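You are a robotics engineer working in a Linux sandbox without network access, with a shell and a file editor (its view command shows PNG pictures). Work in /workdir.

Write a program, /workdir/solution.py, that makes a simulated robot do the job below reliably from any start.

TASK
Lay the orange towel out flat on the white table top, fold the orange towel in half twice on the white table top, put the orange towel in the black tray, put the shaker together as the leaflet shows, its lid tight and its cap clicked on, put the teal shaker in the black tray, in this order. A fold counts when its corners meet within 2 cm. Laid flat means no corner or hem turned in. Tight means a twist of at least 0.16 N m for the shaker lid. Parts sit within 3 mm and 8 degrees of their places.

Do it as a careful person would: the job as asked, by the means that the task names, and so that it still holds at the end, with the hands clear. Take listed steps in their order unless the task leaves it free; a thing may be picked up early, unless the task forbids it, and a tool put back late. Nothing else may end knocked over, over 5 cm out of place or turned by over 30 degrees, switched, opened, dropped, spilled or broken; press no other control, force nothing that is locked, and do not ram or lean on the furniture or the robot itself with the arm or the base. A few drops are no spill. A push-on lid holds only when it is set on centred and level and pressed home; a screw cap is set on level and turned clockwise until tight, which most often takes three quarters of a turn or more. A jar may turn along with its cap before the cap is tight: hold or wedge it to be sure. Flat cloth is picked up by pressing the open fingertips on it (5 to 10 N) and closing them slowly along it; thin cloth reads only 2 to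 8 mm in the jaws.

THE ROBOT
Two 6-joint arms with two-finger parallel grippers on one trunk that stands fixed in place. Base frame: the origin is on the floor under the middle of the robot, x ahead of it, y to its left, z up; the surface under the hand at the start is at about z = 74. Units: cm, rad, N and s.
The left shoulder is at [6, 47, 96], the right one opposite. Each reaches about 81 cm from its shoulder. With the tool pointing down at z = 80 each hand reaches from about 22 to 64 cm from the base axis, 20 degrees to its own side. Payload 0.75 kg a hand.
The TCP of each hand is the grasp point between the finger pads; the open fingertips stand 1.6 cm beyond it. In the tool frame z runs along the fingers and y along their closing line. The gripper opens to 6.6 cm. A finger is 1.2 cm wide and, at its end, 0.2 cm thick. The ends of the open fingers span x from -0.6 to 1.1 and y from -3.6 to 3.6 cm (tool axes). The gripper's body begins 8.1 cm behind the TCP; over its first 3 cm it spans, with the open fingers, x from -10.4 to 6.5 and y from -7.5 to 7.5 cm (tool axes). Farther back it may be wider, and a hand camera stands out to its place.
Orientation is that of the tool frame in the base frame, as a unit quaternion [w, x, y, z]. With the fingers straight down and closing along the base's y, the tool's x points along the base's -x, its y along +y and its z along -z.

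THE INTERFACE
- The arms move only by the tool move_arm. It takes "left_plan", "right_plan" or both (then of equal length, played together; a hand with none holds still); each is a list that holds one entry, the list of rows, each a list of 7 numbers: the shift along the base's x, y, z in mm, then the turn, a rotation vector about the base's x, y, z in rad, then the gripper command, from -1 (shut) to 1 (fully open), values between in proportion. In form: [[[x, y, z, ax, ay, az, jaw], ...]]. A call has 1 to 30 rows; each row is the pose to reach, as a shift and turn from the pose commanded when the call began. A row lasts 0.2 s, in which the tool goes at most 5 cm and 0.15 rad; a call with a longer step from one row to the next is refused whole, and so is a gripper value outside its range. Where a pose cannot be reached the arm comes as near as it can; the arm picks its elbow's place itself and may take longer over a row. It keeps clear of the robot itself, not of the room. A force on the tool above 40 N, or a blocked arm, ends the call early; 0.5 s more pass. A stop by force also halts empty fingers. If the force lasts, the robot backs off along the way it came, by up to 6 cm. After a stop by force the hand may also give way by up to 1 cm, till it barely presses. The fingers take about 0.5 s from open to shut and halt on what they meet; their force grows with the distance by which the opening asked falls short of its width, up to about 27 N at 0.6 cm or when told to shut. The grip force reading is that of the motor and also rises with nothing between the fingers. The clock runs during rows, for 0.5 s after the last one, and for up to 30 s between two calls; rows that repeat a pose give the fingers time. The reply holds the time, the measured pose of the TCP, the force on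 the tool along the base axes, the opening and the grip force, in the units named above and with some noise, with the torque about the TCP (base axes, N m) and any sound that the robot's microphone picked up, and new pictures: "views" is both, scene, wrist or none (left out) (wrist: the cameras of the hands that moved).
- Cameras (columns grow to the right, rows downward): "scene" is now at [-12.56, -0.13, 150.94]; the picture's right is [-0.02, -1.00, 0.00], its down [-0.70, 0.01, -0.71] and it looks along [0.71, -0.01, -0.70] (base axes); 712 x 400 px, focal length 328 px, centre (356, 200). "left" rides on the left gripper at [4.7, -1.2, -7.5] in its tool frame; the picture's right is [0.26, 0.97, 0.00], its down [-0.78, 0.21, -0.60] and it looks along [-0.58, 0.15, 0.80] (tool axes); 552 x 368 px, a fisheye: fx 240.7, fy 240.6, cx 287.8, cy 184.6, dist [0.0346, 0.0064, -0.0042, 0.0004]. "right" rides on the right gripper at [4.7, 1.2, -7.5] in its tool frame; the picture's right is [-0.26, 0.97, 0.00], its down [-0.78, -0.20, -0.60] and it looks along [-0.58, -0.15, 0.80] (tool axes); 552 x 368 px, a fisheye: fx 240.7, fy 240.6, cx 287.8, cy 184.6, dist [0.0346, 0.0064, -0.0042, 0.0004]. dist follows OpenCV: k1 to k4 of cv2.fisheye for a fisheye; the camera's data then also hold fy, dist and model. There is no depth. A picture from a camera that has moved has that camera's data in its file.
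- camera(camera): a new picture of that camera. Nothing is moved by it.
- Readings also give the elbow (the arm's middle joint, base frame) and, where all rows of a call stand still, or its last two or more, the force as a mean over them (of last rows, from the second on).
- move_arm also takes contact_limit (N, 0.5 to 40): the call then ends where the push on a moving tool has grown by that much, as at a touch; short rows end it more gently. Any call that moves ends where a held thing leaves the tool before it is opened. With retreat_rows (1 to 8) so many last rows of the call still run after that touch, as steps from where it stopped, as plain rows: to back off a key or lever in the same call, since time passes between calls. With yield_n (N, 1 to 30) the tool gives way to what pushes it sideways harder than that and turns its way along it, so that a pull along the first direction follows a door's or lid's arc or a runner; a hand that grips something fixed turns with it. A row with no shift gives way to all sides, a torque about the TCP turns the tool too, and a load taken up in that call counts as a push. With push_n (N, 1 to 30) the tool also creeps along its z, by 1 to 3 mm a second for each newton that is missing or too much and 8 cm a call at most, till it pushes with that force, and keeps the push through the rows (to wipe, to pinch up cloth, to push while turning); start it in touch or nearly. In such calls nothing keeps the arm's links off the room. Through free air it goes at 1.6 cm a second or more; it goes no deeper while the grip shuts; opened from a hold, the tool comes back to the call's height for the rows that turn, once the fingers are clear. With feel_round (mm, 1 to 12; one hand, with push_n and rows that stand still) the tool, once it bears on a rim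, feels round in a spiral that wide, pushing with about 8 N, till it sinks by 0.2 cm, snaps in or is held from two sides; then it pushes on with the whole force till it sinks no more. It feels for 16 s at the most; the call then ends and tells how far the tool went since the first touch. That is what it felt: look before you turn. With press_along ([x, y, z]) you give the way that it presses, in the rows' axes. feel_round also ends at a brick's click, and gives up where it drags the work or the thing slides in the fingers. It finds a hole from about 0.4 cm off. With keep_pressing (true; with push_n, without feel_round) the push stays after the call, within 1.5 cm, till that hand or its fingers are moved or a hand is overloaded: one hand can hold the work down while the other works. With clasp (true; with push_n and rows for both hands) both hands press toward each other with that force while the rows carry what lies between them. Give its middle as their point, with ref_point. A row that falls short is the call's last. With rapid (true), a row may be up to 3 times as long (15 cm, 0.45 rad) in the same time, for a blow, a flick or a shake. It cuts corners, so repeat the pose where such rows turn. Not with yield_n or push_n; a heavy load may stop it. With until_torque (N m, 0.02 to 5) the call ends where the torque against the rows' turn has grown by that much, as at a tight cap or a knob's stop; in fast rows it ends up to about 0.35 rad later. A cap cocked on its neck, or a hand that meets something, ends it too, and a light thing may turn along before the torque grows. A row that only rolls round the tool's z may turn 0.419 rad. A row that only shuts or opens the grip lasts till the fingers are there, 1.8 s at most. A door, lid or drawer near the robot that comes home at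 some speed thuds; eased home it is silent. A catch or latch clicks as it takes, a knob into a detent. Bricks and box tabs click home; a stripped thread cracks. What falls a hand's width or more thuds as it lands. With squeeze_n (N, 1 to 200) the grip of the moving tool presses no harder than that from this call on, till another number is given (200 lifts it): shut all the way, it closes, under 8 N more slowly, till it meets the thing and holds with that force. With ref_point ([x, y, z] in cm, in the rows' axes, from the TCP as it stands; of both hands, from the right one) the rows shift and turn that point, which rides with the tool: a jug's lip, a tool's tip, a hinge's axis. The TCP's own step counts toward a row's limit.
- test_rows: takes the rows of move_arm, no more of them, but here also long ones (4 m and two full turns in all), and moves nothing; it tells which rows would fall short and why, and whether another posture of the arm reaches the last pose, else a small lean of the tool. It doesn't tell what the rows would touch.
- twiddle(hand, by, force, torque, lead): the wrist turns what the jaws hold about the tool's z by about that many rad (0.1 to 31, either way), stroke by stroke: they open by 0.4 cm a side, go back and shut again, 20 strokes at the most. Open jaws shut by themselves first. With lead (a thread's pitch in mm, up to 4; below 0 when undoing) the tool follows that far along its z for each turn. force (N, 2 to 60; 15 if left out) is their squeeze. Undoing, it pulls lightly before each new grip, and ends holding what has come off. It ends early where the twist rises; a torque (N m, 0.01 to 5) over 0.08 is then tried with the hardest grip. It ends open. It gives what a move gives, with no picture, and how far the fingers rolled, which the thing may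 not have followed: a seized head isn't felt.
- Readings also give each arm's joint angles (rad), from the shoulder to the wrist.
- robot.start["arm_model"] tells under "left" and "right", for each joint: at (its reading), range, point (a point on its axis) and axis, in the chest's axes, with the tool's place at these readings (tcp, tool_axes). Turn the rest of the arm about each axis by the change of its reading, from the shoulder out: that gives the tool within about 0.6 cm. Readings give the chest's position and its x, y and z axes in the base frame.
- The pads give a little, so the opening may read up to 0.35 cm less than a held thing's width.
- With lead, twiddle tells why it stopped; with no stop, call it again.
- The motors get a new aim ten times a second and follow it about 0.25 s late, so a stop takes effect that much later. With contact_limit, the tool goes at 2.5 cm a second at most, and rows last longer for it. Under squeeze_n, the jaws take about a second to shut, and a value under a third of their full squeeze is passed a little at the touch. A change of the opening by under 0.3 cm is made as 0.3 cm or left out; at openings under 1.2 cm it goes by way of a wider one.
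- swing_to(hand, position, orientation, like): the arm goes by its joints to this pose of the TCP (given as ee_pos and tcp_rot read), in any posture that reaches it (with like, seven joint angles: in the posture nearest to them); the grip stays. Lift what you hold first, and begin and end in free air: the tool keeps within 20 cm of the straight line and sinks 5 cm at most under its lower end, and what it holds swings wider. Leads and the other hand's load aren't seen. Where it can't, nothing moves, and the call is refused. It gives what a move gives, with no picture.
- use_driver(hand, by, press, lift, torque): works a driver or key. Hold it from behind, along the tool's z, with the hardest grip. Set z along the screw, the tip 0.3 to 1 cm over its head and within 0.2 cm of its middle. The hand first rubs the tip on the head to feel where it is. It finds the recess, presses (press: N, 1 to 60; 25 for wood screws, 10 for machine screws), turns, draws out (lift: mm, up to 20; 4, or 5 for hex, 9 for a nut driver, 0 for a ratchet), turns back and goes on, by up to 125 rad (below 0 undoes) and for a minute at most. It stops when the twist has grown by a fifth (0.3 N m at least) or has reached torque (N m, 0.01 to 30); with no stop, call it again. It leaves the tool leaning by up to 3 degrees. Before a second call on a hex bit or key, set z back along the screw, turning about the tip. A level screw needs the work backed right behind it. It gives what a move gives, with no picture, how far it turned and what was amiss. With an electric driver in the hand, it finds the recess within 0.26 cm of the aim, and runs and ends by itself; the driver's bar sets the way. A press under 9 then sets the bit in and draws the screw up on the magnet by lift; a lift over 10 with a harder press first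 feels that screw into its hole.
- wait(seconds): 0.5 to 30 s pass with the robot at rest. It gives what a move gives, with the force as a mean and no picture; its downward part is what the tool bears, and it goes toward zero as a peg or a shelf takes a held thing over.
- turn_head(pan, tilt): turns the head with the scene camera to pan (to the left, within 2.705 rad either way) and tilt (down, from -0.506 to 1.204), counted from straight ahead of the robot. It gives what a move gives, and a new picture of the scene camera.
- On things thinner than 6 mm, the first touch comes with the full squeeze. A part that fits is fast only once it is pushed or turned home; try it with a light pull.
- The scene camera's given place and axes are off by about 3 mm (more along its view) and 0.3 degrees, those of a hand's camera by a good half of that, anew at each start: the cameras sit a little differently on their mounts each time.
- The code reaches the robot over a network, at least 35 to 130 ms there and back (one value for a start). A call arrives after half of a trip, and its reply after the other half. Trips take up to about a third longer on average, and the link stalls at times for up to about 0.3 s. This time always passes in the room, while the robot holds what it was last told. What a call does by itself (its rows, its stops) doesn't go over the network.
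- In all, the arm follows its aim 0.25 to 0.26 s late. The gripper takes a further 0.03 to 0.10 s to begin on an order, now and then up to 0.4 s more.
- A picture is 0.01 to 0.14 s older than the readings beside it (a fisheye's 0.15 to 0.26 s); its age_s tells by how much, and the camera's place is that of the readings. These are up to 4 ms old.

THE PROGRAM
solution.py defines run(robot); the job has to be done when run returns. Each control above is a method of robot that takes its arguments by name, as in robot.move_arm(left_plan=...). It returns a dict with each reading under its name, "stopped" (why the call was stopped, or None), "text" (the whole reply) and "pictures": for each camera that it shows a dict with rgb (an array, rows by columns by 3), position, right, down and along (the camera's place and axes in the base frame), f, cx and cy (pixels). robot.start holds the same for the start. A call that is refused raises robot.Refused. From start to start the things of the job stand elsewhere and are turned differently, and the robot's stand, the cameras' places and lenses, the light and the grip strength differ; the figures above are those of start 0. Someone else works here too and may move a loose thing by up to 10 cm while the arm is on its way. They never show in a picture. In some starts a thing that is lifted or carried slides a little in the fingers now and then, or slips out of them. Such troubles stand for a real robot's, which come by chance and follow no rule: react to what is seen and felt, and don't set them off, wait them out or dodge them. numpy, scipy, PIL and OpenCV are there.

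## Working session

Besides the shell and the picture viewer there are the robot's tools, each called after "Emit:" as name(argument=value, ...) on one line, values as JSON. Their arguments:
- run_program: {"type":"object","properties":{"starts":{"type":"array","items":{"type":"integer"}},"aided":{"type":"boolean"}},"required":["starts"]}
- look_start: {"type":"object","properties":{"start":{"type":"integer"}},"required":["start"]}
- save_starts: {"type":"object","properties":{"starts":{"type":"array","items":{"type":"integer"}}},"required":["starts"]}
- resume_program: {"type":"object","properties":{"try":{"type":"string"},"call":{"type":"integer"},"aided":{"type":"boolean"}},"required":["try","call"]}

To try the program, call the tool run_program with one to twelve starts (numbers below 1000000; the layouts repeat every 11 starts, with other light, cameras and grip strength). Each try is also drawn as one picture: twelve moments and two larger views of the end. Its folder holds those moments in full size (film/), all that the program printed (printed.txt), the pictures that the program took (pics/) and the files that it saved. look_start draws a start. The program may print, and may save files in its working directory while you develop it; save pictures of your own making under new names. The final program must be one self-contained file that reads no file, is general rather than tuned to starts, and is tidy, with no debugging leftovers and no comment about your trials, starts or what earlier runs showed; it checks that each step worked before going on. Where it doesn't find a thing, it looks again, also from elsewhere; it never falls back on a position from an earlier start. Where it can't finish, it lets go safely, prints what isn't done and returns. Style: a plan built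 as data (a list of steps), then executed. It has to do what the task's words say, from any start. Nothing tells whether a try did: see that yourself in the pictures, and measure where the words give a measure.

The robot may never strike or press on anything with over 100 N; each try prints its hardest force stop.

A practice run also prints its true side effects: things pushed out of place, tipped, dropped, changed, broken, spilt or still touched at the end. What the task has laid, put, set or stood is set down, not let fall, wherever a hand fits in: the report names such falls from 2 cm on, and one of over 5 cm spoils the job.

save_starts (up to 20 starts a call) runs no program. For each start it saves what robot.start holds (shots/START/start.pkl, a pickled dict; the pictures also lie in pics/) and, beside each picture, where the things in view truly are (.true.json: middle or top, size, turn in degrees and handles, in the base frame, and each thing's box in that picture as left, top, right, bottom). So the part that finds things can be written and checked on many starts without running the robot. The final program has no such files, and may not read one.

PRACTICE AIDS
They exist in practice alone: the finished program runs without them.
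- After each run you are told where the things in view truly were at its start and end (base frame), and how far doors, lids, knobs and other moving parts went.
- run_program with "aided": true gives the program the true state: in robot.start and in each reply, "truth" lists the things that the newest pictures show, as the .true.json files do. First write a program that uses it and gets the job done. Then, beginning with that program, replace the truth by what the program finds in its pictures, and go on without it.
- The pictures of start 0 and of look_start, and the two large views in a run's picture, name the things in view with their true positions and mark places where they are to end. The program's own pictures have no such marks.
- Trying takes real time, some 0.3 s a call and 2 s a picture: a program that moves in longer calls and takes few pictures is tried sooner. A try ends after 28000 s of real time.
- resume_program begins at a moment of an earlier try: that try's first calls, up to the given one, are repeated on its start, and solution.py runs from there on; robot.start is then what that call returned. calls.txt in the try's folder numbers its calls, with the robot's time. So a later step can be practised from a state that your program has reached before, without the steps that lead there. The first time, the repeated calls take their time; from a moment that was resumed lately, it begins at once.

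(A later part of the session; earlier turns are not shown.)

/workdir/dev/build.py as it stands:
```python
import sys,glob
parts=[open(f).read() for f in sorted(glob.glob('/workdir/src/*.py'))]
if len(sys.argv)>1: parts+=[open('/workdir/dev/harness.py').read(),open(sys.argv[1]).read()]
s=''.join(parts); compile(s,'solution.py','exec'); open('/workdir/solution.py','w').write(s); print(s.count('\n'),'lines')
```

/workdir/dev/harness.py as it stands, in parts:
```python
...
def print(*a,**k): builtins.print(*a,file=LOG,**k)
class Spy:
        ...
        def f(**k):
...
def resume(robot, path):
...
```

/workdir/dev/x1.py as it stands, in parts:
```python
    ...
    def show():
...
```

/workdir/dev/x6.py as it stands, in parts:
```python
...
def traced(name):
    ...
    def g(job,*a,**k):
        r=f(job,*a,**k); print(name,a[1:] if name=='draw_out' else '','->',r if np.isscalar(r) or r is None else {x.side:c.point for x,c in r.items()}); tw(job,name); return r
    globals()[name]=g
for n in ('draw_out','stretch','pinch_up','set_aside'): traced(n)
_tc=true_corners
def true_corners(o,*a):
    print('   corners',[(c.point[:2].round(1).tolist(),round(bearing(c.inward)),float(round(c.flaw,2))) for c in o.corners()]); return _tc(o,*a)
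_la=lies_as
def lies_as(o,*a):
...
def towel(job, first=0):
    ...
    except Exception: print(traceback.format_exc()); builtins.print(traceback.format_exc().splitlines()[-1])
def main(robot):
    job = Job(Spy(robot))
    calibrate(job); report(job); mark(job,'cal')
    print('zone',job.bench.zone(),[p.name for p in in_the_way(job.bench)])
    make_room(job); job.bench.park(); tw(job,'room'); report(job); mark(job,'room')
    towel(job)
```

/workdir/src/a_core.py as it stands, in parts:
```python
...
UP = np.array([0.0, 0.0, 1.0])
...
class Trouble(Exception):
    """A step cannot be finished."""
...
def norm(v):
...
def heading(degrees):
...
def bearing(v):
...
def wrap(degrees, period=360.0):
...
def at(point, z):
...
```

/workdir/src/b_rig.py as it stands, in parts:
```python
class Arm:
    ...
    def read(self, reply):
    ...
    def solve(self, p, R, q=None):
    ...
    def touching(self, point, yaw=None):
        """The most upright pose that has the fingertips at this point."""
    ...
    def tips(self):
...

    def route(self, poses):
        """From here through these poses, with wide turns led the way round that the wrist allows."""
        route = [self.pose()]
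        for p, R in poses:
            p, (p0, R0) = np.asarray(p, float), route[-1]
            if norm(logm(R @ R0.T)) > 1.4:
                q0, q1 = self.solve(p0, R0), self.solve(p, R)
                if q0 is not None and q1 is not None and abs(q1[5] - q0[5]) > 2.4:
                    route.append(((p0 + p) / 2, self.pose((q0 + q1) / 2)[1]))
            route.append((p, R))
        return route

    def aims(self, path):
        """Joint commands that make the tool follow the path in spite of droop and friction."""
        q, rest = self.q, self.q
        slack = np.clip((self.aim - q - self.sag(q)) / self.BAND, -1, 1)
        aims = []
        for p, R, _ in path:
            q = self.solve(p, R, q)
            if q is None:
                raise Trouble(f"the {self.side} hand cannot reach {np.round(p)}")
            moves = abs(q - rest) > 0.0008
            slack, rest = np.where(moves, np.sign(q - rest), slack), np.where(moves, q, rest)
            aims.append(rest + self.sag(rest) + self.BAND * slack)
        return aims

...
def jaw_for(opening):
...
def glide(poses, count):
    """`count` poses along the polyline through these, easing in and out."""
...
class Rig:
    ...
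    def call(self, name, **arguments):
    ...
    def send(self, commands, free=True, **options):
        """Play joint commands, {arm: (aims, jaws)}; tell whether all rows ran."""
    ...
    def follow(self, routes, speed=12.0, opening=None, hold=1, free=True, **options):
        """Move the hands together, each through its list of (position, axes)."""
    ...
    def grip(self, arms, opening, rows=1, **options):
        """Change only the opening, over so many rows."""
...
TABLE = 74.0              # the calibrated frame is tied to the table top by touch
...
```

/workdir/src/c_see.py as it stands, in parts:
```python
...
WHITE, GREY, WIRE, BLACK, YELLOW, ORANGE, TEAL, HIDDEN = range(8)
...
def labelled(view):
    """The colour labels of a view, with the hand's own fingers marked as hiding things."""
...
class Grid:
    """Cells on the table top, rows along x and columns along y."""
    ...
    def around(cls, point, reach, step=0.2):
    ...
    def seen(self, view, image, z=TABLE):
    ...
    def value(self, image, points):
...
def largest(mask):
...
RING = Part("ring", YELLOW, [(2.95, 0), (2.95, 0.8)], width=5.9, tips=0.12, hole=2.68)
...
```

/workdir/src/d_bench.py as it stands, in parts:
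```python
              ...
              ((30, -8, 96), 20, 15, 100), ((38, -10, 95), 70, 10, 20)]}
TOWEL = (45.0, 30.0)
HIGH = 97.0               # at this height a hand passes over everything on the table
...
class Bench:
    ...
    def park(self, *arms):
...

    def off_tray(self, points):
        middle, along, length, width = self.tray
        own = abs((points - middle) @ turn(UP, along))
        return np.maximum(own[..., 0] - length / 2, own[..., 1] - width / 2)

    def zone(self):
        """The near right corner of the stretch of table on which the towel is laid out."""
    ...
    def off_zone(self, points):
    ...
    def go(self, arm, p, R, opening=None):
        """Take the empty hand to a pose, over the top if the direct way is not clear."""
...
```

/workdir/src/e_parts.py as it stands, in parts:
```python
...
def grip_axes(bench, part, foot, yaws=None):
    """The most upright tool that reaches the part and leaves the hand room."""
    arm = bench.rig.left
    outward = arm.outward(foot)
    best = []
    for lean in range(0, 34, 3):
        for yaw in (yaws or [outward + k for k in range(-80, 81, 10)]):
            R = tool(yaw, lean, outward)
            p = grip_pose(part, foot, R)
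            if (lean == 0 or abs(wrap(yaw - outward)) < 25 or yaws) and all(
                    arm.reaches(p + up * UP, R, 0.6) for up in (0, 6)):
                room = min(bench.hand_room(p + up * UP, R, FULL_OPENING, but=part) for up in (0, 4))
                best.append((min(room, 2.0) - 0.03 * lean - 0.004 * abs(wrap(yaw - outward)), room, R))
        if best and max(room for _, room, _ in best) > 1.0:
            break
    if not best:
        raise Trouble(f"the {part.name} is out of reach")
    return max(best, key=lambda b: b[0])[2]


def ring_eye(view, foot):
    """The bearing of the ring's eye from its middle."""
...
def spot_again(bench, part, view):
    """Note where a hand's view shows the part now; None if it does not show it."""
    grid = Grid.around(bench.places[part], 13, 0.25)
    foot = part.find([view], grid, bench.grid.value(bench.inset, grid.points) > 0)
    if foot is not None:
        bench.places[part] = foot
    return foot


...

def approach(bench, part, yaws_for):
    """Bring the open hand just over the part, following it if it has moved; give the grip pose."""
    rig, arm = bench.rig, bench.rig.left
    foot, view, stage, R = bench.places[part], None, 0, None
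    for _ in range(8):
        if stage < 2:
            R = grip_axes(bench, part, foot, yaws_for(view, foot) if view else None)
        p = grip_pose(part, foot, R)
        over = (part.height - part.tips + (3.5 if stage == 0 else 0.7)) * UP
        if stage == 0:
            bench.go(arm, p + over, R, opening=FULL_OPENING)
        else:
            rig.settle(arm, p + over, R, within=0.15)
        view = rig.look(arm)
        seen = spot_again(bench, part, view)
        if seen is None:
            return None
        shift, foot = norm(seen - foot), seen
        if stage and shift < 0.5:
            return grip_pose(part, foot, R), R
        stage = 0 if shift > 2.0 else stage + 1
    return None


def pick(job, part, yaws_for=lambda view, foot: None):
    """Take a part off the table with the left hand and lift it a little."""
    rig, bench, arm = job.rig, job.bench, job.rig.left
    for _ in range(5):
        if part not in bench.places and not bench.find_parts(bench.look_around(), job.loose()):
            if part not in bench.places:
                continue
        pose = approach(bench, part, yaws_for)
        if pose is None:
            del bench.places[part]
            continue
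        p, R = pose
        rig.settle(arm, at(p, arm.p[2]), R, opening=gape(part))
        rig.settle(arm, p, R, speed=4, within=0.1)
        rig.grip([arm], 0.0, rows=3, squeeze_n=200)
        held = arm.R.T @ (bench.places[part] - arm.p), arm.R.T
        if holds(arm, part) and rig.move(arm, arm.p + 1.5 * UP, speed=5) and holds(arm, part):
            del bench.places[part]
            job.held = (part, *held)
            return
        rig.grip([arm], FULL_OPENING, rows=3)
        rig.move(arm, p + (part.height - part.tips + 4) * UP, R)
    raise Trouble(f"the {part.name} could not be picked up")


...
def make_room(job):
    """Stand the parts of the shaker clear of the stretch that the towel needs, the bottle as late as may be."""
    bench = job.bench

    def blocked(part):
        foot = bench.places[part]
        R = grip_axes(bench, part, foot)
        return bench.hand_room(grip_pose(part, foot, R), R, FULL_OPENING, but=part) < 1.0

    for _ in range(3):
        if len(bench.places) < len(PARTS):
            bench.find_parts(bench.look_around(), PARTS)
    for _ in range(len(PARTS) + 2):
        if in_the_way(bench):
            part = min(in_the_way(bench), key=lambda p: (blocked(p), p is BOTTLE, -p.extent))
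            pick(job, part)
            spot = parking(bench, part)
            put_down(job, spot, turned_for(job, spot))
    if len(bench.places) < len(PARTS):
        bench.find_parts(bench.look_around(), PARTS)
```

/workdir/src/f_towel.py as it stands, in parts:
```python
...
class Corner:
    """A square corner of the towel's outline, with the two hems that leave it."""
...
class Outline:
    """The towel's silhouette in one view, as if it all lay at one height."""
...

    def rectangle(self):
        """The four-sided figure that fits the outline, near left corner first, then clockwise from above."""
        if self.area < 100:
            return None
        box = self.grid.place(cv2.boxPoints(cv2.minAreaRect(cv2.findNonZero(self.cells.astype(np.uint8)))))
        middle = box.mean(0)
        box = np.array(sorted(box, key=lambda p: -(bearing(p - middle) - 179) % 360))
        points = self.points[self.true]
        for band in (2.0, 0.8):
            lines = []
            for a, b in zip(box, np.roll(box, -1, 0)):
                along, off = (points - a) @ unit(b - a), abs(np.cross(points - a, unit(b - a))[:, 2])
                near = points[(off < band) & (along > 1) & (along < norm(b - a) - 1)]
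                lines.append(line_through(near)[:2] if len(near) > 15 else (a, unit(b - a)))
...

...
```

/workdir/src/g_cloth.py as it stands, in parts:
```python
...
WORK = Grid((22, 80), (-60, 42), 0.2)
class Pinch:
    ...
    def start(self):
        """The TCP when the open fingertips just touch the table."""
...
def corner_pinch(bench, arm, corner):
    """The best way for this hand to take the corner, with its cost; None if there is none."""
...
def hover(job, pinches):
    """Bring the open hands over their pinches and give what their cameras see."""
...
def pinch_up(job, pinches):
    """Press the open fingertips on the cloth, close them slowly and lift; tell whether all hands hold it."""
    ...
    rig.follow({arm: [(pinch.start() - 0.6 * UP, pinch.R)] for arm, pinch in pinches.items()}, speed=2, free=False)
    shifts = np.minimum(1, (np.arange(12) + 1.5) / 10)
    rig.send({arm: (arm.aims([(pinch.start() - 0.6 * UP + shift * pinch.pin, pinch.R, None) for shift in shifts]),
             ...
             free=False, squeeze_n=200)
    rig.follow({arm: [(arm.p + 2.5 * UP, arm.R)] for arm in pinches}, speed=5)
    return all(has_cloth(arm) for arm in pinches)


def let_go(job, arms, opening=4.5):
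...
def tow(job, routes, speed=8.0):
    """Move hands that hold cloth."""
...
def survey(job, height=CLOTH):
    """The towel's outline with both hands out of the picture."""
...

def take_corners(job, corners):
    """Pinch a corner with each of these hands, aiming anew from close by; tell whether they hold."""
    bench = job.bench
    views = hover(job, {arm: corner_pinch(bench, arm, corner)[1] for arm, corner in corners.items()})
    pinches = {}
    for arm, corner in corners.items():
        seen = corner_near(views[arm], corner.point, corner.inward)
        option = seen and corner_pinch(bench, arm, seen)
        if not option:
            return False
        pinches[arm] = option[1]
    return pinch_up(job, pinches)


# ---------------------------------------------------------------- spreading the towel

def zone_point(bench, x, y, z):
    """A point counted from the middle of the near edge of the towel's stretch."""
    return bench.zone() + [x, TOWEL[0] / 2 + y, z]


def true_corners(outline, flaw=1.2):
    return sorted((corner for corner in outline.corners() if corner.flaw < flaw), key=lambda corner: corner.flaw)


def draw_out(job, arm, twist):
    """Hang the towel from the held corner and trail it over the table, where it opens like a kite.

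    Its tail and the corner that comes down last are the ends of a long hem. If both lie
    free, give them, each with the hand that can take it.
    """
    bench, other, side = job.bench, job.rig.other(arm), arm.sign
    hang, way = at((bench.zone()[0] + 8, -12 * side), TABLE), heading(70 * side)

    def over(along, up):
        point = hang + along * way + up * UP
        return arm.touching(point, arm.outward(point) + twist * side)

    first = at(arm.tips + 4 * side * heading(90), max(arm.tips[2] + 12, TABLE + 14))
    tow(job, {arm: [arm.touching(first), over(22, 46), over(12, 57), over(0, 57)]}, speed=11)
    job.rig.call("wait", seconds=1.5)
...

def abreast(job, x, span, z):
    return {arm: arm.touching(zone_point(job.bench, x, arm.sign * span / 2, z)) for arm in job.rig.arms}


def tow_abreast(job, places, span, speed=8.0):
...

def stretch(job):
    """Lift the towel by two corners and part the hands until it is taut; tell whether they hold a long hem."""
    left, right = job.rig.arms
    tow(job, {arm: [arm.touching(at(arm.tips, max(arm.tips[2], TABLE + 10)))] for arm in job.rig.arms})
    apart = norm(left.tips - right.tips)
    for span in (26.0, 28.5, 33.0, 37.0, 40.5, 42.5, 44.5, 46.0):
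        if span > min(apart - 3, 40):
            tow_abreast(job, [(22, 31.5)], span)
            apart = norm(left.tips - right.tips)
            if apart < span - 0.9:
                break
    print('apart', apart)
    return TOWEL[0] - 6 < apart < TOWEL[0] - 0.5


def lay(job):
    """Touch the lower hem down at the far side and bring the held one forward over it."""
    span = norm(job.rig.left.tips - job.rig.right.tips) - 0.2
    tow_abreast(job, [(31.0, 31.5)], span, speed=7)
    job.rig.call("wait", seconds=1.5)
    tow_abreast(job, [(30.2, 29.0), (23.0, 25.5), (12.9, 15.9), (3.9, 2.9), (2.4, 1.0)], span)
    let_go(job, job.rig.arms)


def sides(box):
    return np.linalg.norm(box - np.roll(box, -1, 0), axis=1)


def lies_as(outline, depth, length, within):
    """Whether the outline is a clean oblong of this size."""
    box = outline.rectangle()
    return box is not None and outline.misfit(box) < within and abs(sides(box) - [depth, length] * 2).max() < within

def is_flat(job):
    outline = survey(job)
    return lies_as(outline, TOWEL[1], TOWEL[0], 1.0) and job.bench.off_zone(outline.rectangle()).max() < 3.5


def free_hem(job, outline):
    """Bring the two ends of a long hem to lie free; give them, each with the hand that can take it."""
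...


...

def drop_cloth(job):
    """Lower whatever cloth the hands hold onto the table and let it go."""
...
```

View /workdir/tmp/m.png

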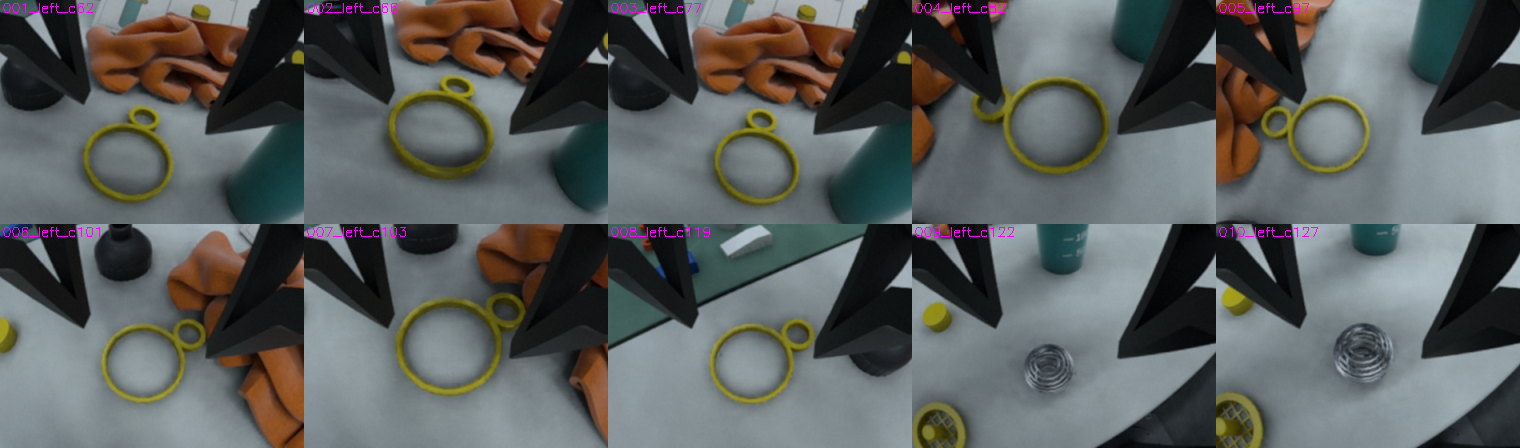

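```bash
cd /workdir
python3 - <<'E'
s=open('src/b_rig.py').read()
old=s[s.index("    def route(self, poses):"):s.index("    def aims(self, path):")]
new='''    def route(self, poses):
        """From here through these poses: in straight lines, or by the joints where the arm cannot follow those."""
        route, q = [self.pose()], self.q
        for p, R in poses:
            p, end = np.asarray(p, float), q
            for pose in glide([route[-1], (p, R)], 12):
                end = None if end is None else self.solve(*pose, end)
            if end is None:
                end = self.solve(p, R)
                if end is None:
                    raise Trouble(f"the {self.side} hand cannot reach {np.round(p)}")
                route += [self.pose(q + share * (end - q)) for share in np.arange(1, 10) / 10]
            route.append((p, R))
            q = end
        return route

'''
open('src/b_rig.py','w').write(s.replace(old,new))

s=open('src/f_towel.py').read()
old="    def rectangle(self):"
new='''    def tip(self, way, near=None):
        """The spot of the outline that sticks out farthest this way, taken as a corner; None if none is seen."""
        points = self.points[self.true]
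        if near is not None:
            points = points[np.linalg.norm(points - near, axis=1) < 7]
        if len(points) < 10:
            return None
        point = points[np.argmax(points @ way)]
        square = [corner for corner in self.corners() if norm(corner.point - point) < 2 and corner.flaw < 1.2]
        if square:
            return square[0]
        cloth = self.grid.points[self.cells]
        inward = bearing((cloth[np.linalg.norm(cloth - point, axis=1) < 5] - point).mean(0))
        return Corner(point, [heading(inward - 45), heading(inward + 45)], 2.0)

    def rectangle(self):'''
open('src/f_towel.py','w').write(s.replace(old,new))

s=open('src/g_cloth.py').read()
old=s[s.index("    shifts = np.minimum(1, (np.arange(12)"):s.index("    rig.follow({arm: [(arm.p + 2.5 * UP, arm.R)] for arm in pinches}, speed=5)")]
new='''    for _ in range(3):
        shut = min(1 - arm.opening / pinch.opening for arm, pinch in pinches.items())
        shares = np.minimum(1, np.arange(max(shut, 0) + 0.1, 1.25, 0.1))
        if rig.send({arm: (arm.aims([(pinch.start() - 0.6 * UP + share * pinch.pin, pinch.R, None) for share in shares]),
                           [jaw_for(pinch.opening * (1 - share)) for share in shares])
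                     for arm, pinch in pinches.items()}, free=False, squeeze_n=200):
            break
'''
s=s.replace(old,new)
old=s[s.index("def take_corners(job, corners):"):s.index("def abreast(job")]
new='''def take_corners(job, corners):
    """Pinch a corner with each of these hands, aiming anew from close by; tell whether they hold."""
    def pinches():
        options = {arm: corner and corner_pinch(job.bench, arm, corner) for arm, corner in corners.items()}
        if not all(options.values()):
            raise Trouble("a corner of the towel cannot be got at")
        return {arm: option[1] for arm, option in options.items()}

    corners = {arm: Outline(view, Grid.around(corners[arm].point, 12)).tip(-corners[arm].inward, corners[arm].point)
               for arm, view in hover(job, pinches()).items()}
    print('   close', [(c.point, round(c.flaw, 2)) for c in corners.values() if c])
    return pinch_up(job, pinches())


# ---------------------------------------------------------------- spreading the towel

def zone_point(bench, x, y, z):
    """A point counted from the middle of the near edge of the towel's stretch."""
    return bench.zone() + [x, TOWEL[0] / 2 + y, z]


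def true_corners(outline, flaw=1.2):
    return sorted((corner for corner in outline.corners() if corner.flaw < flaw), key=lambda corner: corner.flaw)


def trail(job, arm):
    """Hang the towel from one hand and trail its lowest point, always a corner, onto the table; give that."""
    side = arm.sign
    hang, way = at((job.bench.zone()[0] + 7, -13 * side), TABLE), heading(70 * side)

    def over(along, up):
        return arm.touching(hang + along * way + up * UP)

    first = at(arm.tips + 4 * side * heading(90), max(arm.tips[2] + 12, TABLE + 14))
    tow(job, {arm: [arm.touching(first), over(22, 46), over(12, 57), over(0, 57)]}, speed=11)
    job.rig.call("wait", seconds=1.5)
    scene = job.rig.scene()
    rays = scene.rays(np.argwhere(largest(labelled(scene) == ORANGE))[:, ::-1])
    lowest = scene.p[2] + norm((hang - scene.p)[:2]) * (rays[:, 2] / np.linalg.norm(rays[:, :2], axis=1)).min()
    length = np.clip(arm.tips[2] - lowest, 30, 52)
    print('   hangs', arm.tips[2] - lowest)
    tow(job, {arm: [over(0, length + 1), over(12, length - 4), over(32, length - 19)]})
    return Outline(job.rig.scene(), WORK).tip(-way, None)


'''
s=s.replace(old,new)
old=s[s.index("def stretch(job):"):s.index("def lay(job):")]
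new='''def stretch(job):
    """Lift the towel with both hands and part them until it is taut; give how far apart they then are."""
    left, right = job.rig.arms
    tow(job, {arm: [arm.touching(at(arm.tips, max(arm.tips[2], TABLE + 10)))] for arm in job.rig.arms})
    apart = norm((left.tips - right.tips)[:2])
    for span in (26.0, 28.5, 31.0, 33.5, 36.0, 38.5, 40.5, 42.5, 44.5, 46.5, 48.5, 50.5, 52.5):
        if span > min(apart - 3, 38):
            tow_abreast(job, [(22, 31.5)], span)
            apart = norm(left.tips - right.tips)
            print('   span', span, apart)
            if apart < span - 0.9:
                break
    return apart


def lay_tips(job):
    """Trail the two corners that hang from the taut diagonal onto the table; give the right one.

    It is the other end of a long hem from the left hand's corner, so the right hand lets its own go.
    """
    left, right = job.rig.arms
    span = norm(left.tips - right.tips) - 0.5
    tow_abreast(job, [(27.0, 31.5)], span)
    job.rig.call("wait", seconds=1.5)
    tow_abreast(job, [(26.5, 27.0), (16.0, 21.5), (5.0, 12.0)], span)
    tow(job, {right: [right.touching(zone_point(job.bench, 1.5, -19.0, 2.5))]}, speed=6)
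    let_go(job, [right])
    job.bench.park(right)
    return Outline(job.rig.scene(), WORK).tip(heading(-25))


'''
s=s.replace(old,new)
old=s[s.index("def free_hem(job, outline):"):s.index("def drop_cloth(job):")]
new='''def hold_diagonal(job, outline):
    """Get two opposite corners into the hands and draw the towel taut between them."""
    rig, bench = job.rig, job.bench
    corners = true_corners(outline, 2.0) + [outline.tip(heading(way)) for way in range(0, 360, 30)]
    options = [(corner.flaw + option[0] + 0.3 * (arm is rig.left), arm, corner) for arm in rig.arms
               for corner in corners if corner for option in [corner_pinch(bench, arm, corner)] if option]
    if not options:
        raise Trouble("no edge of the towel can be got at")
    _, arm, corner = min(options, key=lambda option: option[0])
    if not take_corners(job, {arm: corner}):
        raise Trouble("the corner of the towel was missed")
    for _ in range(3):
        other = rig.other(arm)
        if not take_corners(job, {other: trail(job, arm)}):
            raise Trouble("the tail of the towel was missed")
        if stretch(job) > TOWEL[0] + 1:
            return
        tow_abreast(job, [(16, 31.5)], 14)
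        rig.grip([arm], 4.5, rows=6)
        bench.park(arm)
        arm = other
    raise Trouble("no opposite corners of the towel came to hand")


def spread(job):
    """Get the ends of a long hem into the hands, draw it taut and lay the towel down."""
    bench, (left, right) = job.bench, job.rig.arms
    outline = survey(job)
    hems = [(a, b) for a, b in itertools.permutations(true_corners(outline), 2)
            if abs(norm(a.point - b.point) - TOWEL[0]) < 2.5 and a.point[1] > b.point[1] + 25
            and corner_pinch(bench, left, a) and corner_pinch(bench, right, b)]
    if hems:
        ends = dict(zip((left, right), min(hems, key=lambda hem: hem[0].flaw + hem[1].flaw)))
    else:
        hold_diagonal(job, outline)
        ends = {right: lay_tips(job)}
    if not take_corners(job, ends):
        raise Trouble("the end of the hem was missed")
    if not TOWEL[0] - 8 < stretch(job) < TOWEL[0] - 0.5:
        raise Trouble("the hands do not hold a long hem")
    lay(job)


'''
s=s.replace(old,new)
open('src/g_cloth.py','w').write(s)

s=open('dev/x6.py').read()
s=s.replace("""print(name,a[1:] if name=='draw_out' else '','->',r if np.isscalar(r) or r is None else {x.side:c.point for x,c in r.items()})""","""print(name,'->',r if np.isscalar(r) or r is None else (r.point,round(bearing(r.inward)),round(r.flaw,2)))""")
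s=s.replace("('draw_out','stretch','pinch_up','set_aside')","('trail','stretch','pinch_up','lay_tips')")
s=s.replace("def main(robot):","""def main(robot):
    job=resume(robot,'024_start0/ck_room.pkl'); towel(job)
def main0(robot):""")
open('dev/x6.py','w').write(s)
E
python3 dev/build.py dev/x6.py
```

```text
1701 lines
```

Emit:
resume_program(try="runs/024_start0", call=124, aided=true)

```text
start 0: the program ran to its end; ended at 640 s after 178 calls; force stops 1, the hardest at 40 N; side effects: none; picture: runs/025_start0/film.png
truly, at the start (base frame, cm): orange towel middle [62.5, 12.7, 76.5], its own corners [[65.9, 21.6, 74.3], [59.9, 7.1, 74.3], [56.5, -2.1, 74.3], [67.2, 23.5, 74.3]], 24% lying open; white table top top [59.5, -9.0, 74.0], turned -90.0 degrees; black tray top [52.1, -42.5, 74.4], turned -99.0 degrees; teal shaker middle [49.6, 15.8, 81.5], turned -106.0 degrees; whisk ball middle [41.0, 9.6, 75.8], turned -88.0 degrees; yellow strainer middle [34.0, 34.8, 75.1], turned -79.0 degrees; carry ring middle [44.3, 30.1, 74.4], turned 16.0 degrees; shaker lid middle [54.9, 27.5, 76.3], turned 87.0 degrees; spout cap middle [35.7, 11.7, 74.8], turned 89.0 degrees; blue tap lever middle [42.7, 44.7, 74.8], turned -90.0 degrees; white tap lever middle [51.7, 44.7, 74.8], turned -90.0 degrees; orange seal cup middle [41.5, 51.8, 74.6], turned -90.0 degrees; coil spring middle [46.5, 51.7, 74.7], turned -90.0 degrees; screw bonnet middle [52.5, 50.8, 74.8], turned 90.0 degrees
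truly, at the end (base frame, cm): orange towel middle [43.2, -2.8, 74.4], its own corners [[56.6, 19.8, 74.3], [57.2, -24.8, 74.3], [29.3, -23.6, 76.5], [27.9, 18.3, 74.4]], 92% lying open; white table top top [59.5, -9.0, 74.0], turned -90.0 degrees; black tray top [52.1, -42.5, 74.4], turned -99.0 degrees; teal shaker middle [59.7, 34.6, 81.5], turned -99.0 degrees; whisk ball middle [28.0, 28.1, 75.8], turned -82.0 degrees; yellow strainer middle [34.0, 34.8, 75.1], turned -79.0 degrees; carry ring middle [44.3, 30.1, 74.4], turned 16.0 degrees; shaker lid middle [54.9, 27.5, 76.3], turned 87.0 degrees; spout cap middle [27.6, 36.5, 74.8], turned 101.0 degrees; orange seal cup middle [41.5, 57.3, 74.6], turned -90.0 degrees; orange seal cup middle [41.5, 51.8, 74.6], turned -90.0 degrees; folded blue t-shirt middle [44.5, -72.7, 79.2], turned -90.0 degrees; blue tap lever middle [42.7, 44.7, 74.8], turned -90.0 degrees; folded blue t-shirt middle [44.5, -73.2, 77.1], turned -89.0 degrees; folded blue t-shirt middle [44.5, -72.7, 75.0], turned -91.0 degrees; screw bonnet middle [52.5, 57.8, 74.8], turned 90.0 degrees
```

```bash
cd /workdir; cat > dev/show.py <<'E'
import sys,glob,subprocess,re
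# show.py run cols scale [from [to]] : mosaic of traced scenes and hand views
run=glob.glob('/workdir/runs/'+sys.argv[1])[0]; lo=int(sys.argv[4]) if len(sys.argv)>4 else 0; hi=int(sys.argv[5]) if len(sys.argv)>5 else 999
fs=[f for f in sorted(glob.glob(run+'/v/*.png')) if not re.search(r'\d_scene_c',f) and lo<=int(f.split('/')[-1][:3])<=hi]
subprocess.run(['python3','/workdir/dev/mos.py','/workdir/tmp/m.png',sys.argv[2],sys.argv[3],'1']+[f+(':170,40,550,320' if 'scene' in f else ':90,0,470,280') for f in fs]); print(len(fs))
E
grep -v corners runs/025_start0/log.txt | sed 's/; the commanded pose is now the measured one//' | cut -c1-230; python3 dev/show.py 025_start0 6 0.7
```

```text
   close [(array([56.72, -2.29, 74.  ]), np.float64(0.56))]
pinch_up -> True
>> pinch_up c133 [[65.9, 21.6, 74.3], [59.9, 7.1, 74.3], [56.8, -3.1, 76.1], [67.2, 23.5, 74.3]] 0.23 82.8 open 6.55 0.65 sides [15.69 10.66 28.56  2.3 ] diag [26.32 17.95]
   hangs 46.04522024406546
trail -> (array([38.57, 17.46, 74.  ]), -78, np.float64(0.59))
>> trail c141 [[38.1, 17.4, 74.3], [41.6, -15.0, 76.0], [45.4, -17.4, 103.3], [33.3, -2.7, 74.4]] 0.28 103.3 open 6.55 0.41 sides [32.59  4.49 19.04 20.67] diag [35.56 14.84]
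   close [(array([38.45, 17.39, 74.  ]), np.float64(0.36))]
pinch_up -> True
>> pinch_up c149 [[38.2, 16.5, 78.5], [41.0, -15.3, 76.1], [45.6, -17.6, 103.1], [33.3, -2.7, 74.4]] 0.26 103.1 open 0.56 0.41 sides [31.92  5.14 19.32 19.82] diag [34.89 14.77]
   span 31.0 30.6594288610943
   span 33.5 33.36378845182665
   span 36.0 35.84068182502276
   span 38.5 38.48596566658808
   span 40.5 40.59372009844362
   span 42.5 42.70057751346188
   span 44.5 44.47832122204605
   span 46.5 46.44711709776087
   span 48.5 48.36932548669292
   span 50.5 50.17102630151338
   span 52.5 51.97477461027815
stretch -> 51.97477461027815
>> stretch c162 [[48.9, 24.4, 106.9], [49.0, -12.3, 84.4], [49.4, -28.9, 107.4], [51.7, 6.0, 86.6]] 0.2 107.4 open 0.56 0.4 sides [36.7  16.6  34.98 18.61] diag [53.3 18.5]
lay_tips -> (array([ 42.91, -10.9 ,  74.  ]), 160, np.float64(0.49))
>> lay_tips c172 [[32.6, 24.7, 87.2], [42.9, -10.7, 74.3], [31.3, -26.3, 74.3], [45.8, 7.5, 74.3]] 0.38 87.5 open 0.49 4.46 sides [36.87 19.44 36.78 21.68] diag [51.02 18.43]
   close [(array([ 43.01, -10.9 ,  74.  ]), np.float64(0.35))]
pinch_up -> True
>> pinch_up c180 [[32.6, 24.7, 87.3], [43.7, -10.5, 77.4], [34.0, -25.7, 74.3], [46.9, 7.6, 74.3]] 0.37 87.5 open 0.49 0.38 sides [36.91 18.03 35.71 22.29] diag [50.42 18.38]
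   span 33.5 33.519699143831794
   span 36.0 35.8867655464934
   span 38.5 38.50381364781556
   span 40.5 40.235135199390115
   span 42.5 41.03171758765561
stretch -> 41.03171758765561
>> stretch c187 [[48.8, 19.1, 106.8], [52.8, -22.3, 106.1], [48.2, -25.6, 79.9], [51.9, -5.7, 94.8]] 0.16 107.2 open 0.56 0.31 sides [41.59  5.66 20.24 24.99] diag [44.7  16.62]
   box [[25.1, 3.3], [31.1, 18.4], [53.9, -24.8], [32.5, -35.2]] [16.3  48.84 23.79 39.2 ] misfit 7.61 area 525.8800000000001
CHECK spread False
>> spread c198 [[32.6, 19.1, 74.3], [29.7, -24.0, 77.2], [51.5, -26.2, 74.3], [41.4, -4.8, 75.8]] 0.43 77.2 open 4.52 4.54 sides [43.2  21.91 23.66 25.47] diag [49.08 22.48]
== checkpoint spread call 198 t 412.4 real 443
   close [(array([ 29.  , -23.06,  74.  ]), np.float64(0.53))]
   [205] move_arm STOPPED: stopped in row 8 (right hand): the force on the tool passed its limit at 40 N (the readings are from after the stop)
pinch_up -> True
>> pinch_up c208 [[32.2, 18.8, 74.4], [30.8, -23.0, 79.0], [51.4, -26.3, 74.3], [40.9, -5.4, 75.6]] 0.4 80.3 open 4.52 0.41 sides [41.82 20.86 23.39 25.72] diag [49.02 20.29]
   hangs 47.545715681925785
trail -> (array([38.4, 12. , 74. ]), -87, 2.0)
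>> trail c216 [[40.0, -15.2, 74.3], [46.6, -17.1, 105.0], [44.9, -23.9, 81.3], [39.4, 12.2, 74.7]] 0.24 106.2 open 4.52 0.31 sides [ 6.87  7.01 36.52 27.41] diag [ 9.98 30.17]
   close [(array([38., 12., 74.]), 2.0)]
pinch_up -> True
>> pinch_up c224 [[39.7, -15.1, 74.3], [46.8, -17.2, 105.0], [44.7, -24.0, 81.3], [37.9, 11.7, 77.4]] 0.22 106.2 open 0.34 0.31 sides [ 7.4   7.12 36.34 26.86] diag [10.21 30.24]
   span 26.0 25.932903633302626
   span 28.5 28.451999071294694
   span 31.0 31.094322748906478
   span 33.5 33.52833392364392
   span 36.0 35.901655861348495
   span 38.5 38.563693690487
   span 40.5 40.46179628315391
   span 42.5 42.68326447788193
   span 44.5 44.58312809302122
   span 46.5 46.45388830506967
   span 48.5 48.484244611460056
   span 50.5 50.16541744501506
   span 52.5 52.03558585667247
stretch -> 52.03558585667247
>> stretch c239 [[43.6, 6.4, 87.6], [50.8, -28.8, 107.9], [53.0, -11.0, 88.6], [49.1, 24.4, 106.4]] 0.25 109.0 open 0.32 0.31 sides [35.93 17.94 35.61 18.82] diag [19.78 53.23]
lay_tips -> (array([ 42.97, -11.59,  74.  ]), 157, np.float64(0.35))
>> lay_tips c249 [[32.8, 13.2, 74.4], [32.1, -24.8, 74.9], [42.9, -11.6, 74.5], [32.7, 24.7, 87.3]] 0.33 88.1 open 0.32 4.52 sides [38.01 17.06 37.71 11.5 ] diag [26.78 49.5 ]
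   close [(array([ 42.92, -11.61,  74.  ]), np.float64(0.29))]
pinch_up -> True
>> pinch_up c257 [[33.0, 13.7, 74.4], [35.2, -24.0, 74.9], [42.3, -10.5, 78.6], [32.7, 24.7, 87.3]] 0.33 88.1 open 0.32 0.67 sides [37.76 15.25 36.49 11.  ] diag [25.93 48.76]
   span 33.5 33.39414353027639
   span 36.0 35.911980494489484
   span 38.5 37.95025969747176
   span 40.5 38.698705833956765
stretch -> 38.698705833956765
>> stretch c263 [[50.4, 17.5, 79.7], [52.6, -26.6, 80.5], [51.1, -21.6, 107.5], [48.9, 17.9, 106.1]] 0.09 107.5 open 0.34 0.47 sides [44.15  5.22 39.56  1.55] diag [39.11 44.65]
   box [[26.3, 17.3], [55.1, 17.3], [55.6, -27.0], [26.1, -26.7]] [28.79 44.29 29.49 44.02] misfit 0.51 area 1298.8400000000001
CHECK spread False
>> spread c274 [[54.7, 17.7, 74.3], [55.0, -26.9, 74.3], [26.0, -26.5, 74.3], [26.6, 17.6, 74.4]] 1.0 75.6 open 4.5 4.52 sides [44.6 29.  44.1 28.1] diag [52.7  52.79]
== checkpoint spread call 274 t 582.1 real 697
   close [(array([27.11, 17.6 , 74.  ]), np.float64(0.31)), (array([ 26.13, -26.37,  74.  ]), np.float64(0.29))]
pinch_up -> True
>> pinch_up c286 [[54.0, 17.7, 74.3], [54.2, -27.0, 74.3], [26.9, -25.2, 78.7], [26.2, 16.4, 77.1]] 0.88 78.7 open 0.41 0.41 sides [44.7  27.36 41.61 27.83] diag [50.74 51.65]
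   span 36.0 36.05542456158769
   span 38.5 38.33148106040634
   span 40.5 39.13790922100035
stretch -> 39.13790922100035
>> stretch c291 [[46.3, 17.9, 80.1], [52.1, -25.3, 81.0], [49.1, -22.7, 107.3], [48.2, 17.8, 104.9]] 0.16 107.3 open 0.4 0.4 sides [43.59  3.97 40.51  1.9 ] diag [40.7  43.28]
   box [[29.3, 18.9], [57.2, 19.5], [57.9, -25.1], [31.4, -24.2]] [27.93 44.64 26.47 43.12] misfit 1.14 area 1185.4800000000002
CHECK spread False
>> spread c302 [[56.6, 19.8, 74.3], [57.2, -24.8, 74.3], [29.3, -23.6, 76.5], [27.9, 18.3, 74.4]] 0.92 76.5 open 4.48 4.5 sides [44.6  27.93 41.92 28.74] diag [51.27 52.12]
== checkpoint spread call 302 t 639.7 real 777
27
```

View /workdir/tmp/m.png

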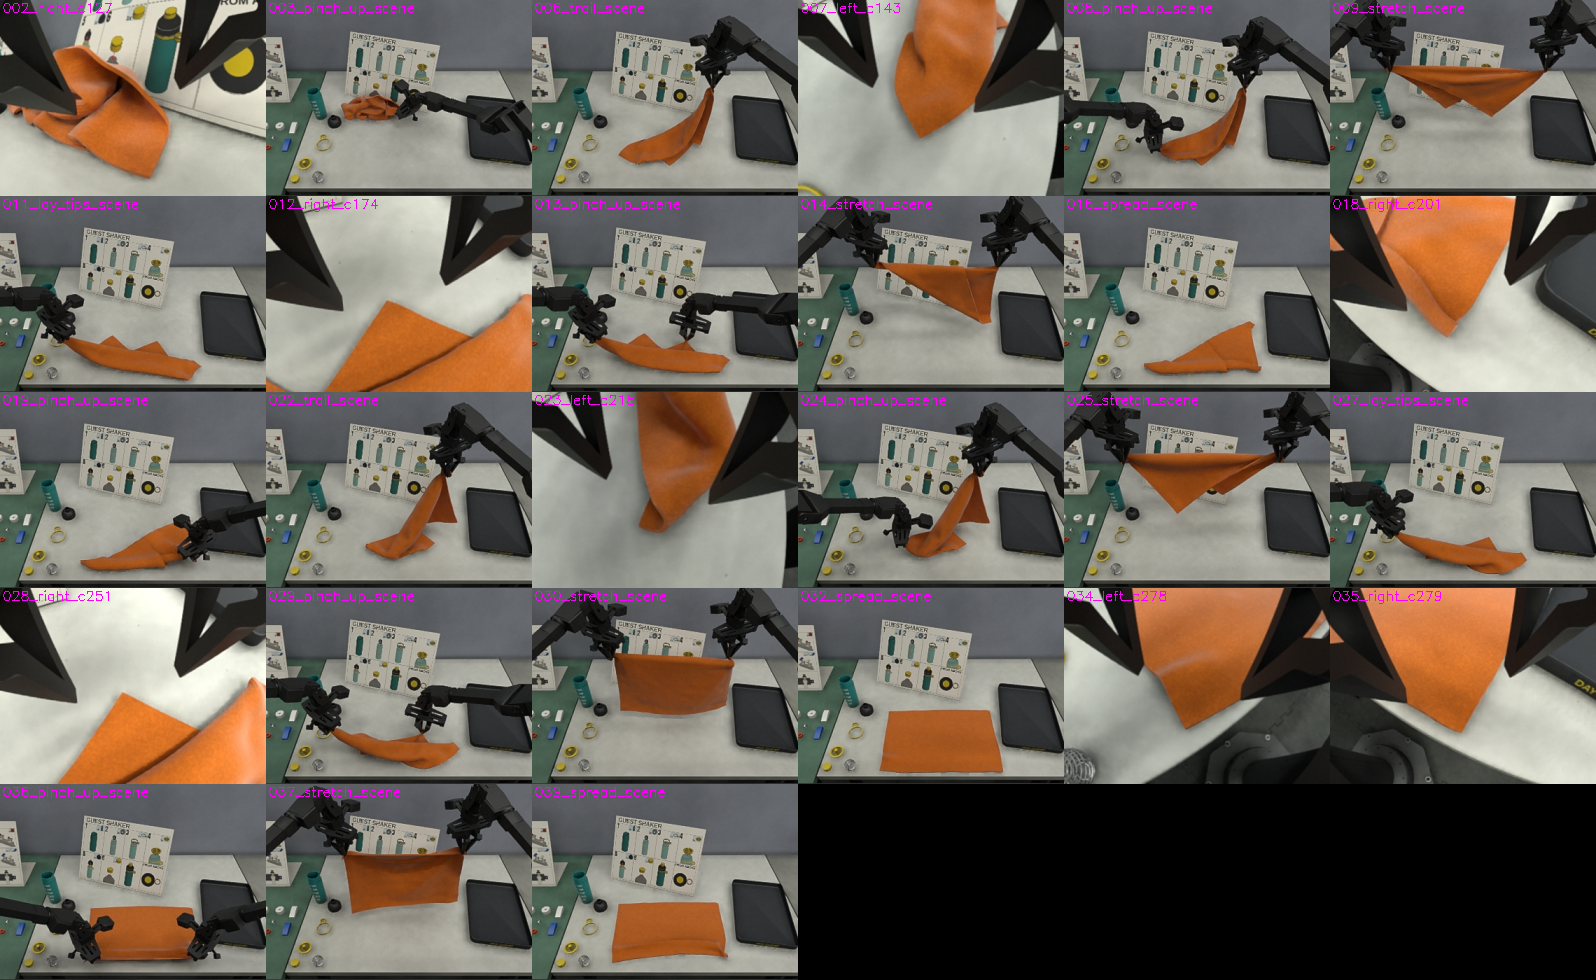

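```bash
cd /workdir && v=runs/025_start0/v; python3 dev/mos.py tmp/m.png 2 3.0 1 $v/009*.png:230,100,490,230 $v/025*.png:230,100,490,230 $v/030*.png:230,100,490,230 $v/037*.png:230,100,490,230 $v/032*.png:230,185,490,315 $v/039*.png:230,185,490,315
```

```text
(no output)
```

View /workdir/tmp/m.png

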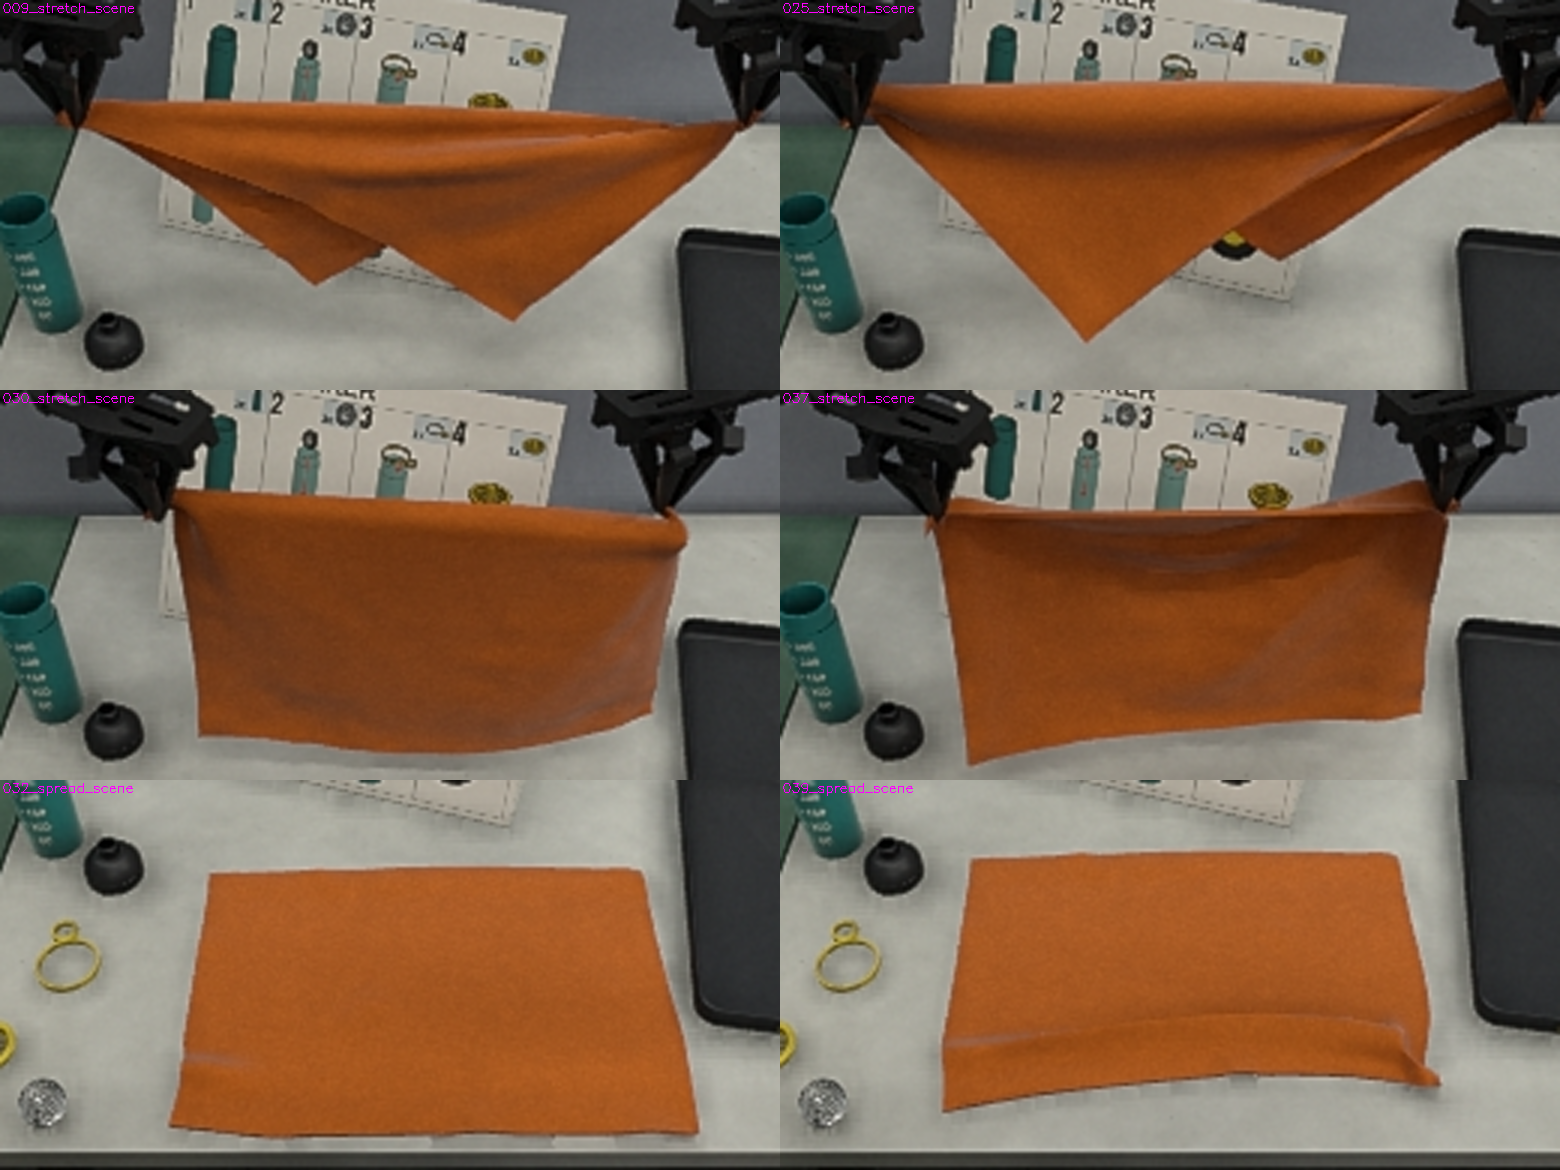

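```bash
cd /workdir && python3 - <<'E'
s=open('src/g_cloth.py').read()
old=s[s.index("def lay_tips(job):"):s.index("def sides(box):")]
new='''def lay_tips(job):
    """Trail the two corners that hang from the taut diagonal onto the table, the nearer one on top.

    That corner ends a long hem from the farther hand, so the other hand lets go to take it.
    """
    left, right = job.rig.arms
    middle, span = (left.tips + right.tips) / 2, norm(left.tips - right.tips) - 0.5
    job.rig.call("wait", seconds=1.5)
    arm = left if lowest_point(job, middle, heading(0))[1] > middle[1] else right
    tow_abreast(job, [(0.0, 30.0)], span)
    job.rig.call("wait", seconds=1.0)
    tow_abreast(job, [(0.5, 25.0), (9.0, 21.0), (21.0, 14.5)], span)
    tow(job, {arm: [arm.touching(zone_point(job.bench, 27.0, 17.0 * arm.sign, 2.5))]}, speed=6)
    let_go(job, [arm])
    job.bench.park(arm)
    return {arm: Outline(job.rig.scene(), WORK).tip(heading(180 - 20 * arm.sign))}


SLACK = [1.5]


def lay(job):
    """Touch the lower hem down at the far side and bring the held one forward over it."""
    span = norm(job.rig.left.tips - job.rig.right.tips)
    tow_abreast(job, [(31.0, 31.5)], span - SLACK[0], speed=7)
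    job.rig.call("wait", seconds=1.5)
    tow_abreast(job, [(30.2, 29.0), (23.0, 25.5), (14.0, 15.9), (7.0, 3.6), (5.5, 1.8)], span - SLACK[0])
    tow_abreast(job, [(3.2, 1.0)], span - 0.6, speed=4)
    let_go(job, job.rig.arms)


'''
s=s.replace(old,new)
old=s[s.index("    scene = job.rig.scene()\n    rays = "):s.index("    tow(job, {arm: [over(0, length + 1)")]
new='''    length = np.clip(arm.tips[2] - lowest_point(job, hang, heading(bearing(hang)))[2], 30, 52)
    print('   hangs', length)
'''
s=s.replace(old,new)
s=s.replace('''def trail(job, arm):''','''def lowest_point(job, point, facing):
    """The lowest spot of the towel, which hangs in the upright plane through this point."""
    scene = job.rig.scene()
    rays = scene.rays(np.argwhere(largest(labelled(scene) == ORANGE))[:, ::-1])
    spots = scene.p + rays * ((point - scene.p) @ facing / (rays @ facing))[:, None]
    return spots[np.argmin(spots[:, 2])]


def trail(job, arm):''')
s=s.replace("ends = {right: lay_tips(job)}","ends = lay_tips(job)")
s=s.replace(".tip(-way, None)",".tip(-way)")
s=s.replace("job.bench.off_zone(outline.rectangle()).max() < 3.5","job.bench.inset_at(outline.rectangle()).min() > 1.5")
open('src/g_cloth.py','w').write(s)

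s=open('src/d_bench.py').read()
s=s.replace("TOWEL = (45.0, 30.0)","TOWEL = (44.6, 29.4)")
s=s.replace('''    def off_tray(self, points):''','''    def inset_at(self, points):
        return self.grid.value(self.inset, points)

    def off_tray(self, points):''')
open('src/d_bench.py','w').write(s)

s=open('src/e_parts.py').read()
s=s.replace("bench.grid.value(bench.inset, grid.points) > 0","bench.inset_at(grid.points) > 0")
s=s.replace('''def approach(bench, part, yaws_for):''','''def approach(bench, part):''')
s=s.replace('''            R = grip_axes(bench, part, foot, yaws_for(view, foot) if view else None)''','''            eye = ring_eye(view, foot) if view and part is RING else None
            R = grip_axes(bench, part, foot, None if eye is None else [
                eye + off + back for off in range(-40, 41, 10) for back in (0, 180)])''')
s=s.replace("def pick(job, part, yaws_for=lambda view, foot: None):","def pick(job, part):").replace("approach(bench, part, yaws_for)","approach(bench, part)")
s=s.replace('''            if (lean == 0 or abs(wrap(yaw - outward)) < 25 or yaws) and all(''','''            if abs(wrap(yaw - outward)) < (100 if lean == 0 or yaws else 25) and all(''')
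open('src/e_parts.py','w').write(s)

s=open('dev/x6.py').read()
s=s.replace("""def main(robot):
    job=resume(robot,'024_start0/ck_room.pkl'); towel(job)
def main0(robot):""","def main(robot):")
s=s.replace("r if np.isscalar(r) or r is None else (r.point,round(bearing(r.inward)),round(r.flaw,2))","show(r)")
s="""def show(r):
    if isinstance(r,dict): return {a.side:show(c) for a,c in r.items()}
    return r if np.isscalar(r) or r is None else (r.point[:2].round(1).tolist(),round(bearing(r.inward)),float(round(r.flaw,2)))
"""+s
s=s.replace("print('   corners',","if 0: print('   corners',").replace("o.corners()]); return _tc(o,*a)","o.corners()])\n    return _tc(o,*a)")
open('dev/x6.py','w').write(s)
E
python3 dev/build.py dev/x6.py
```

```text
1719 lines
```

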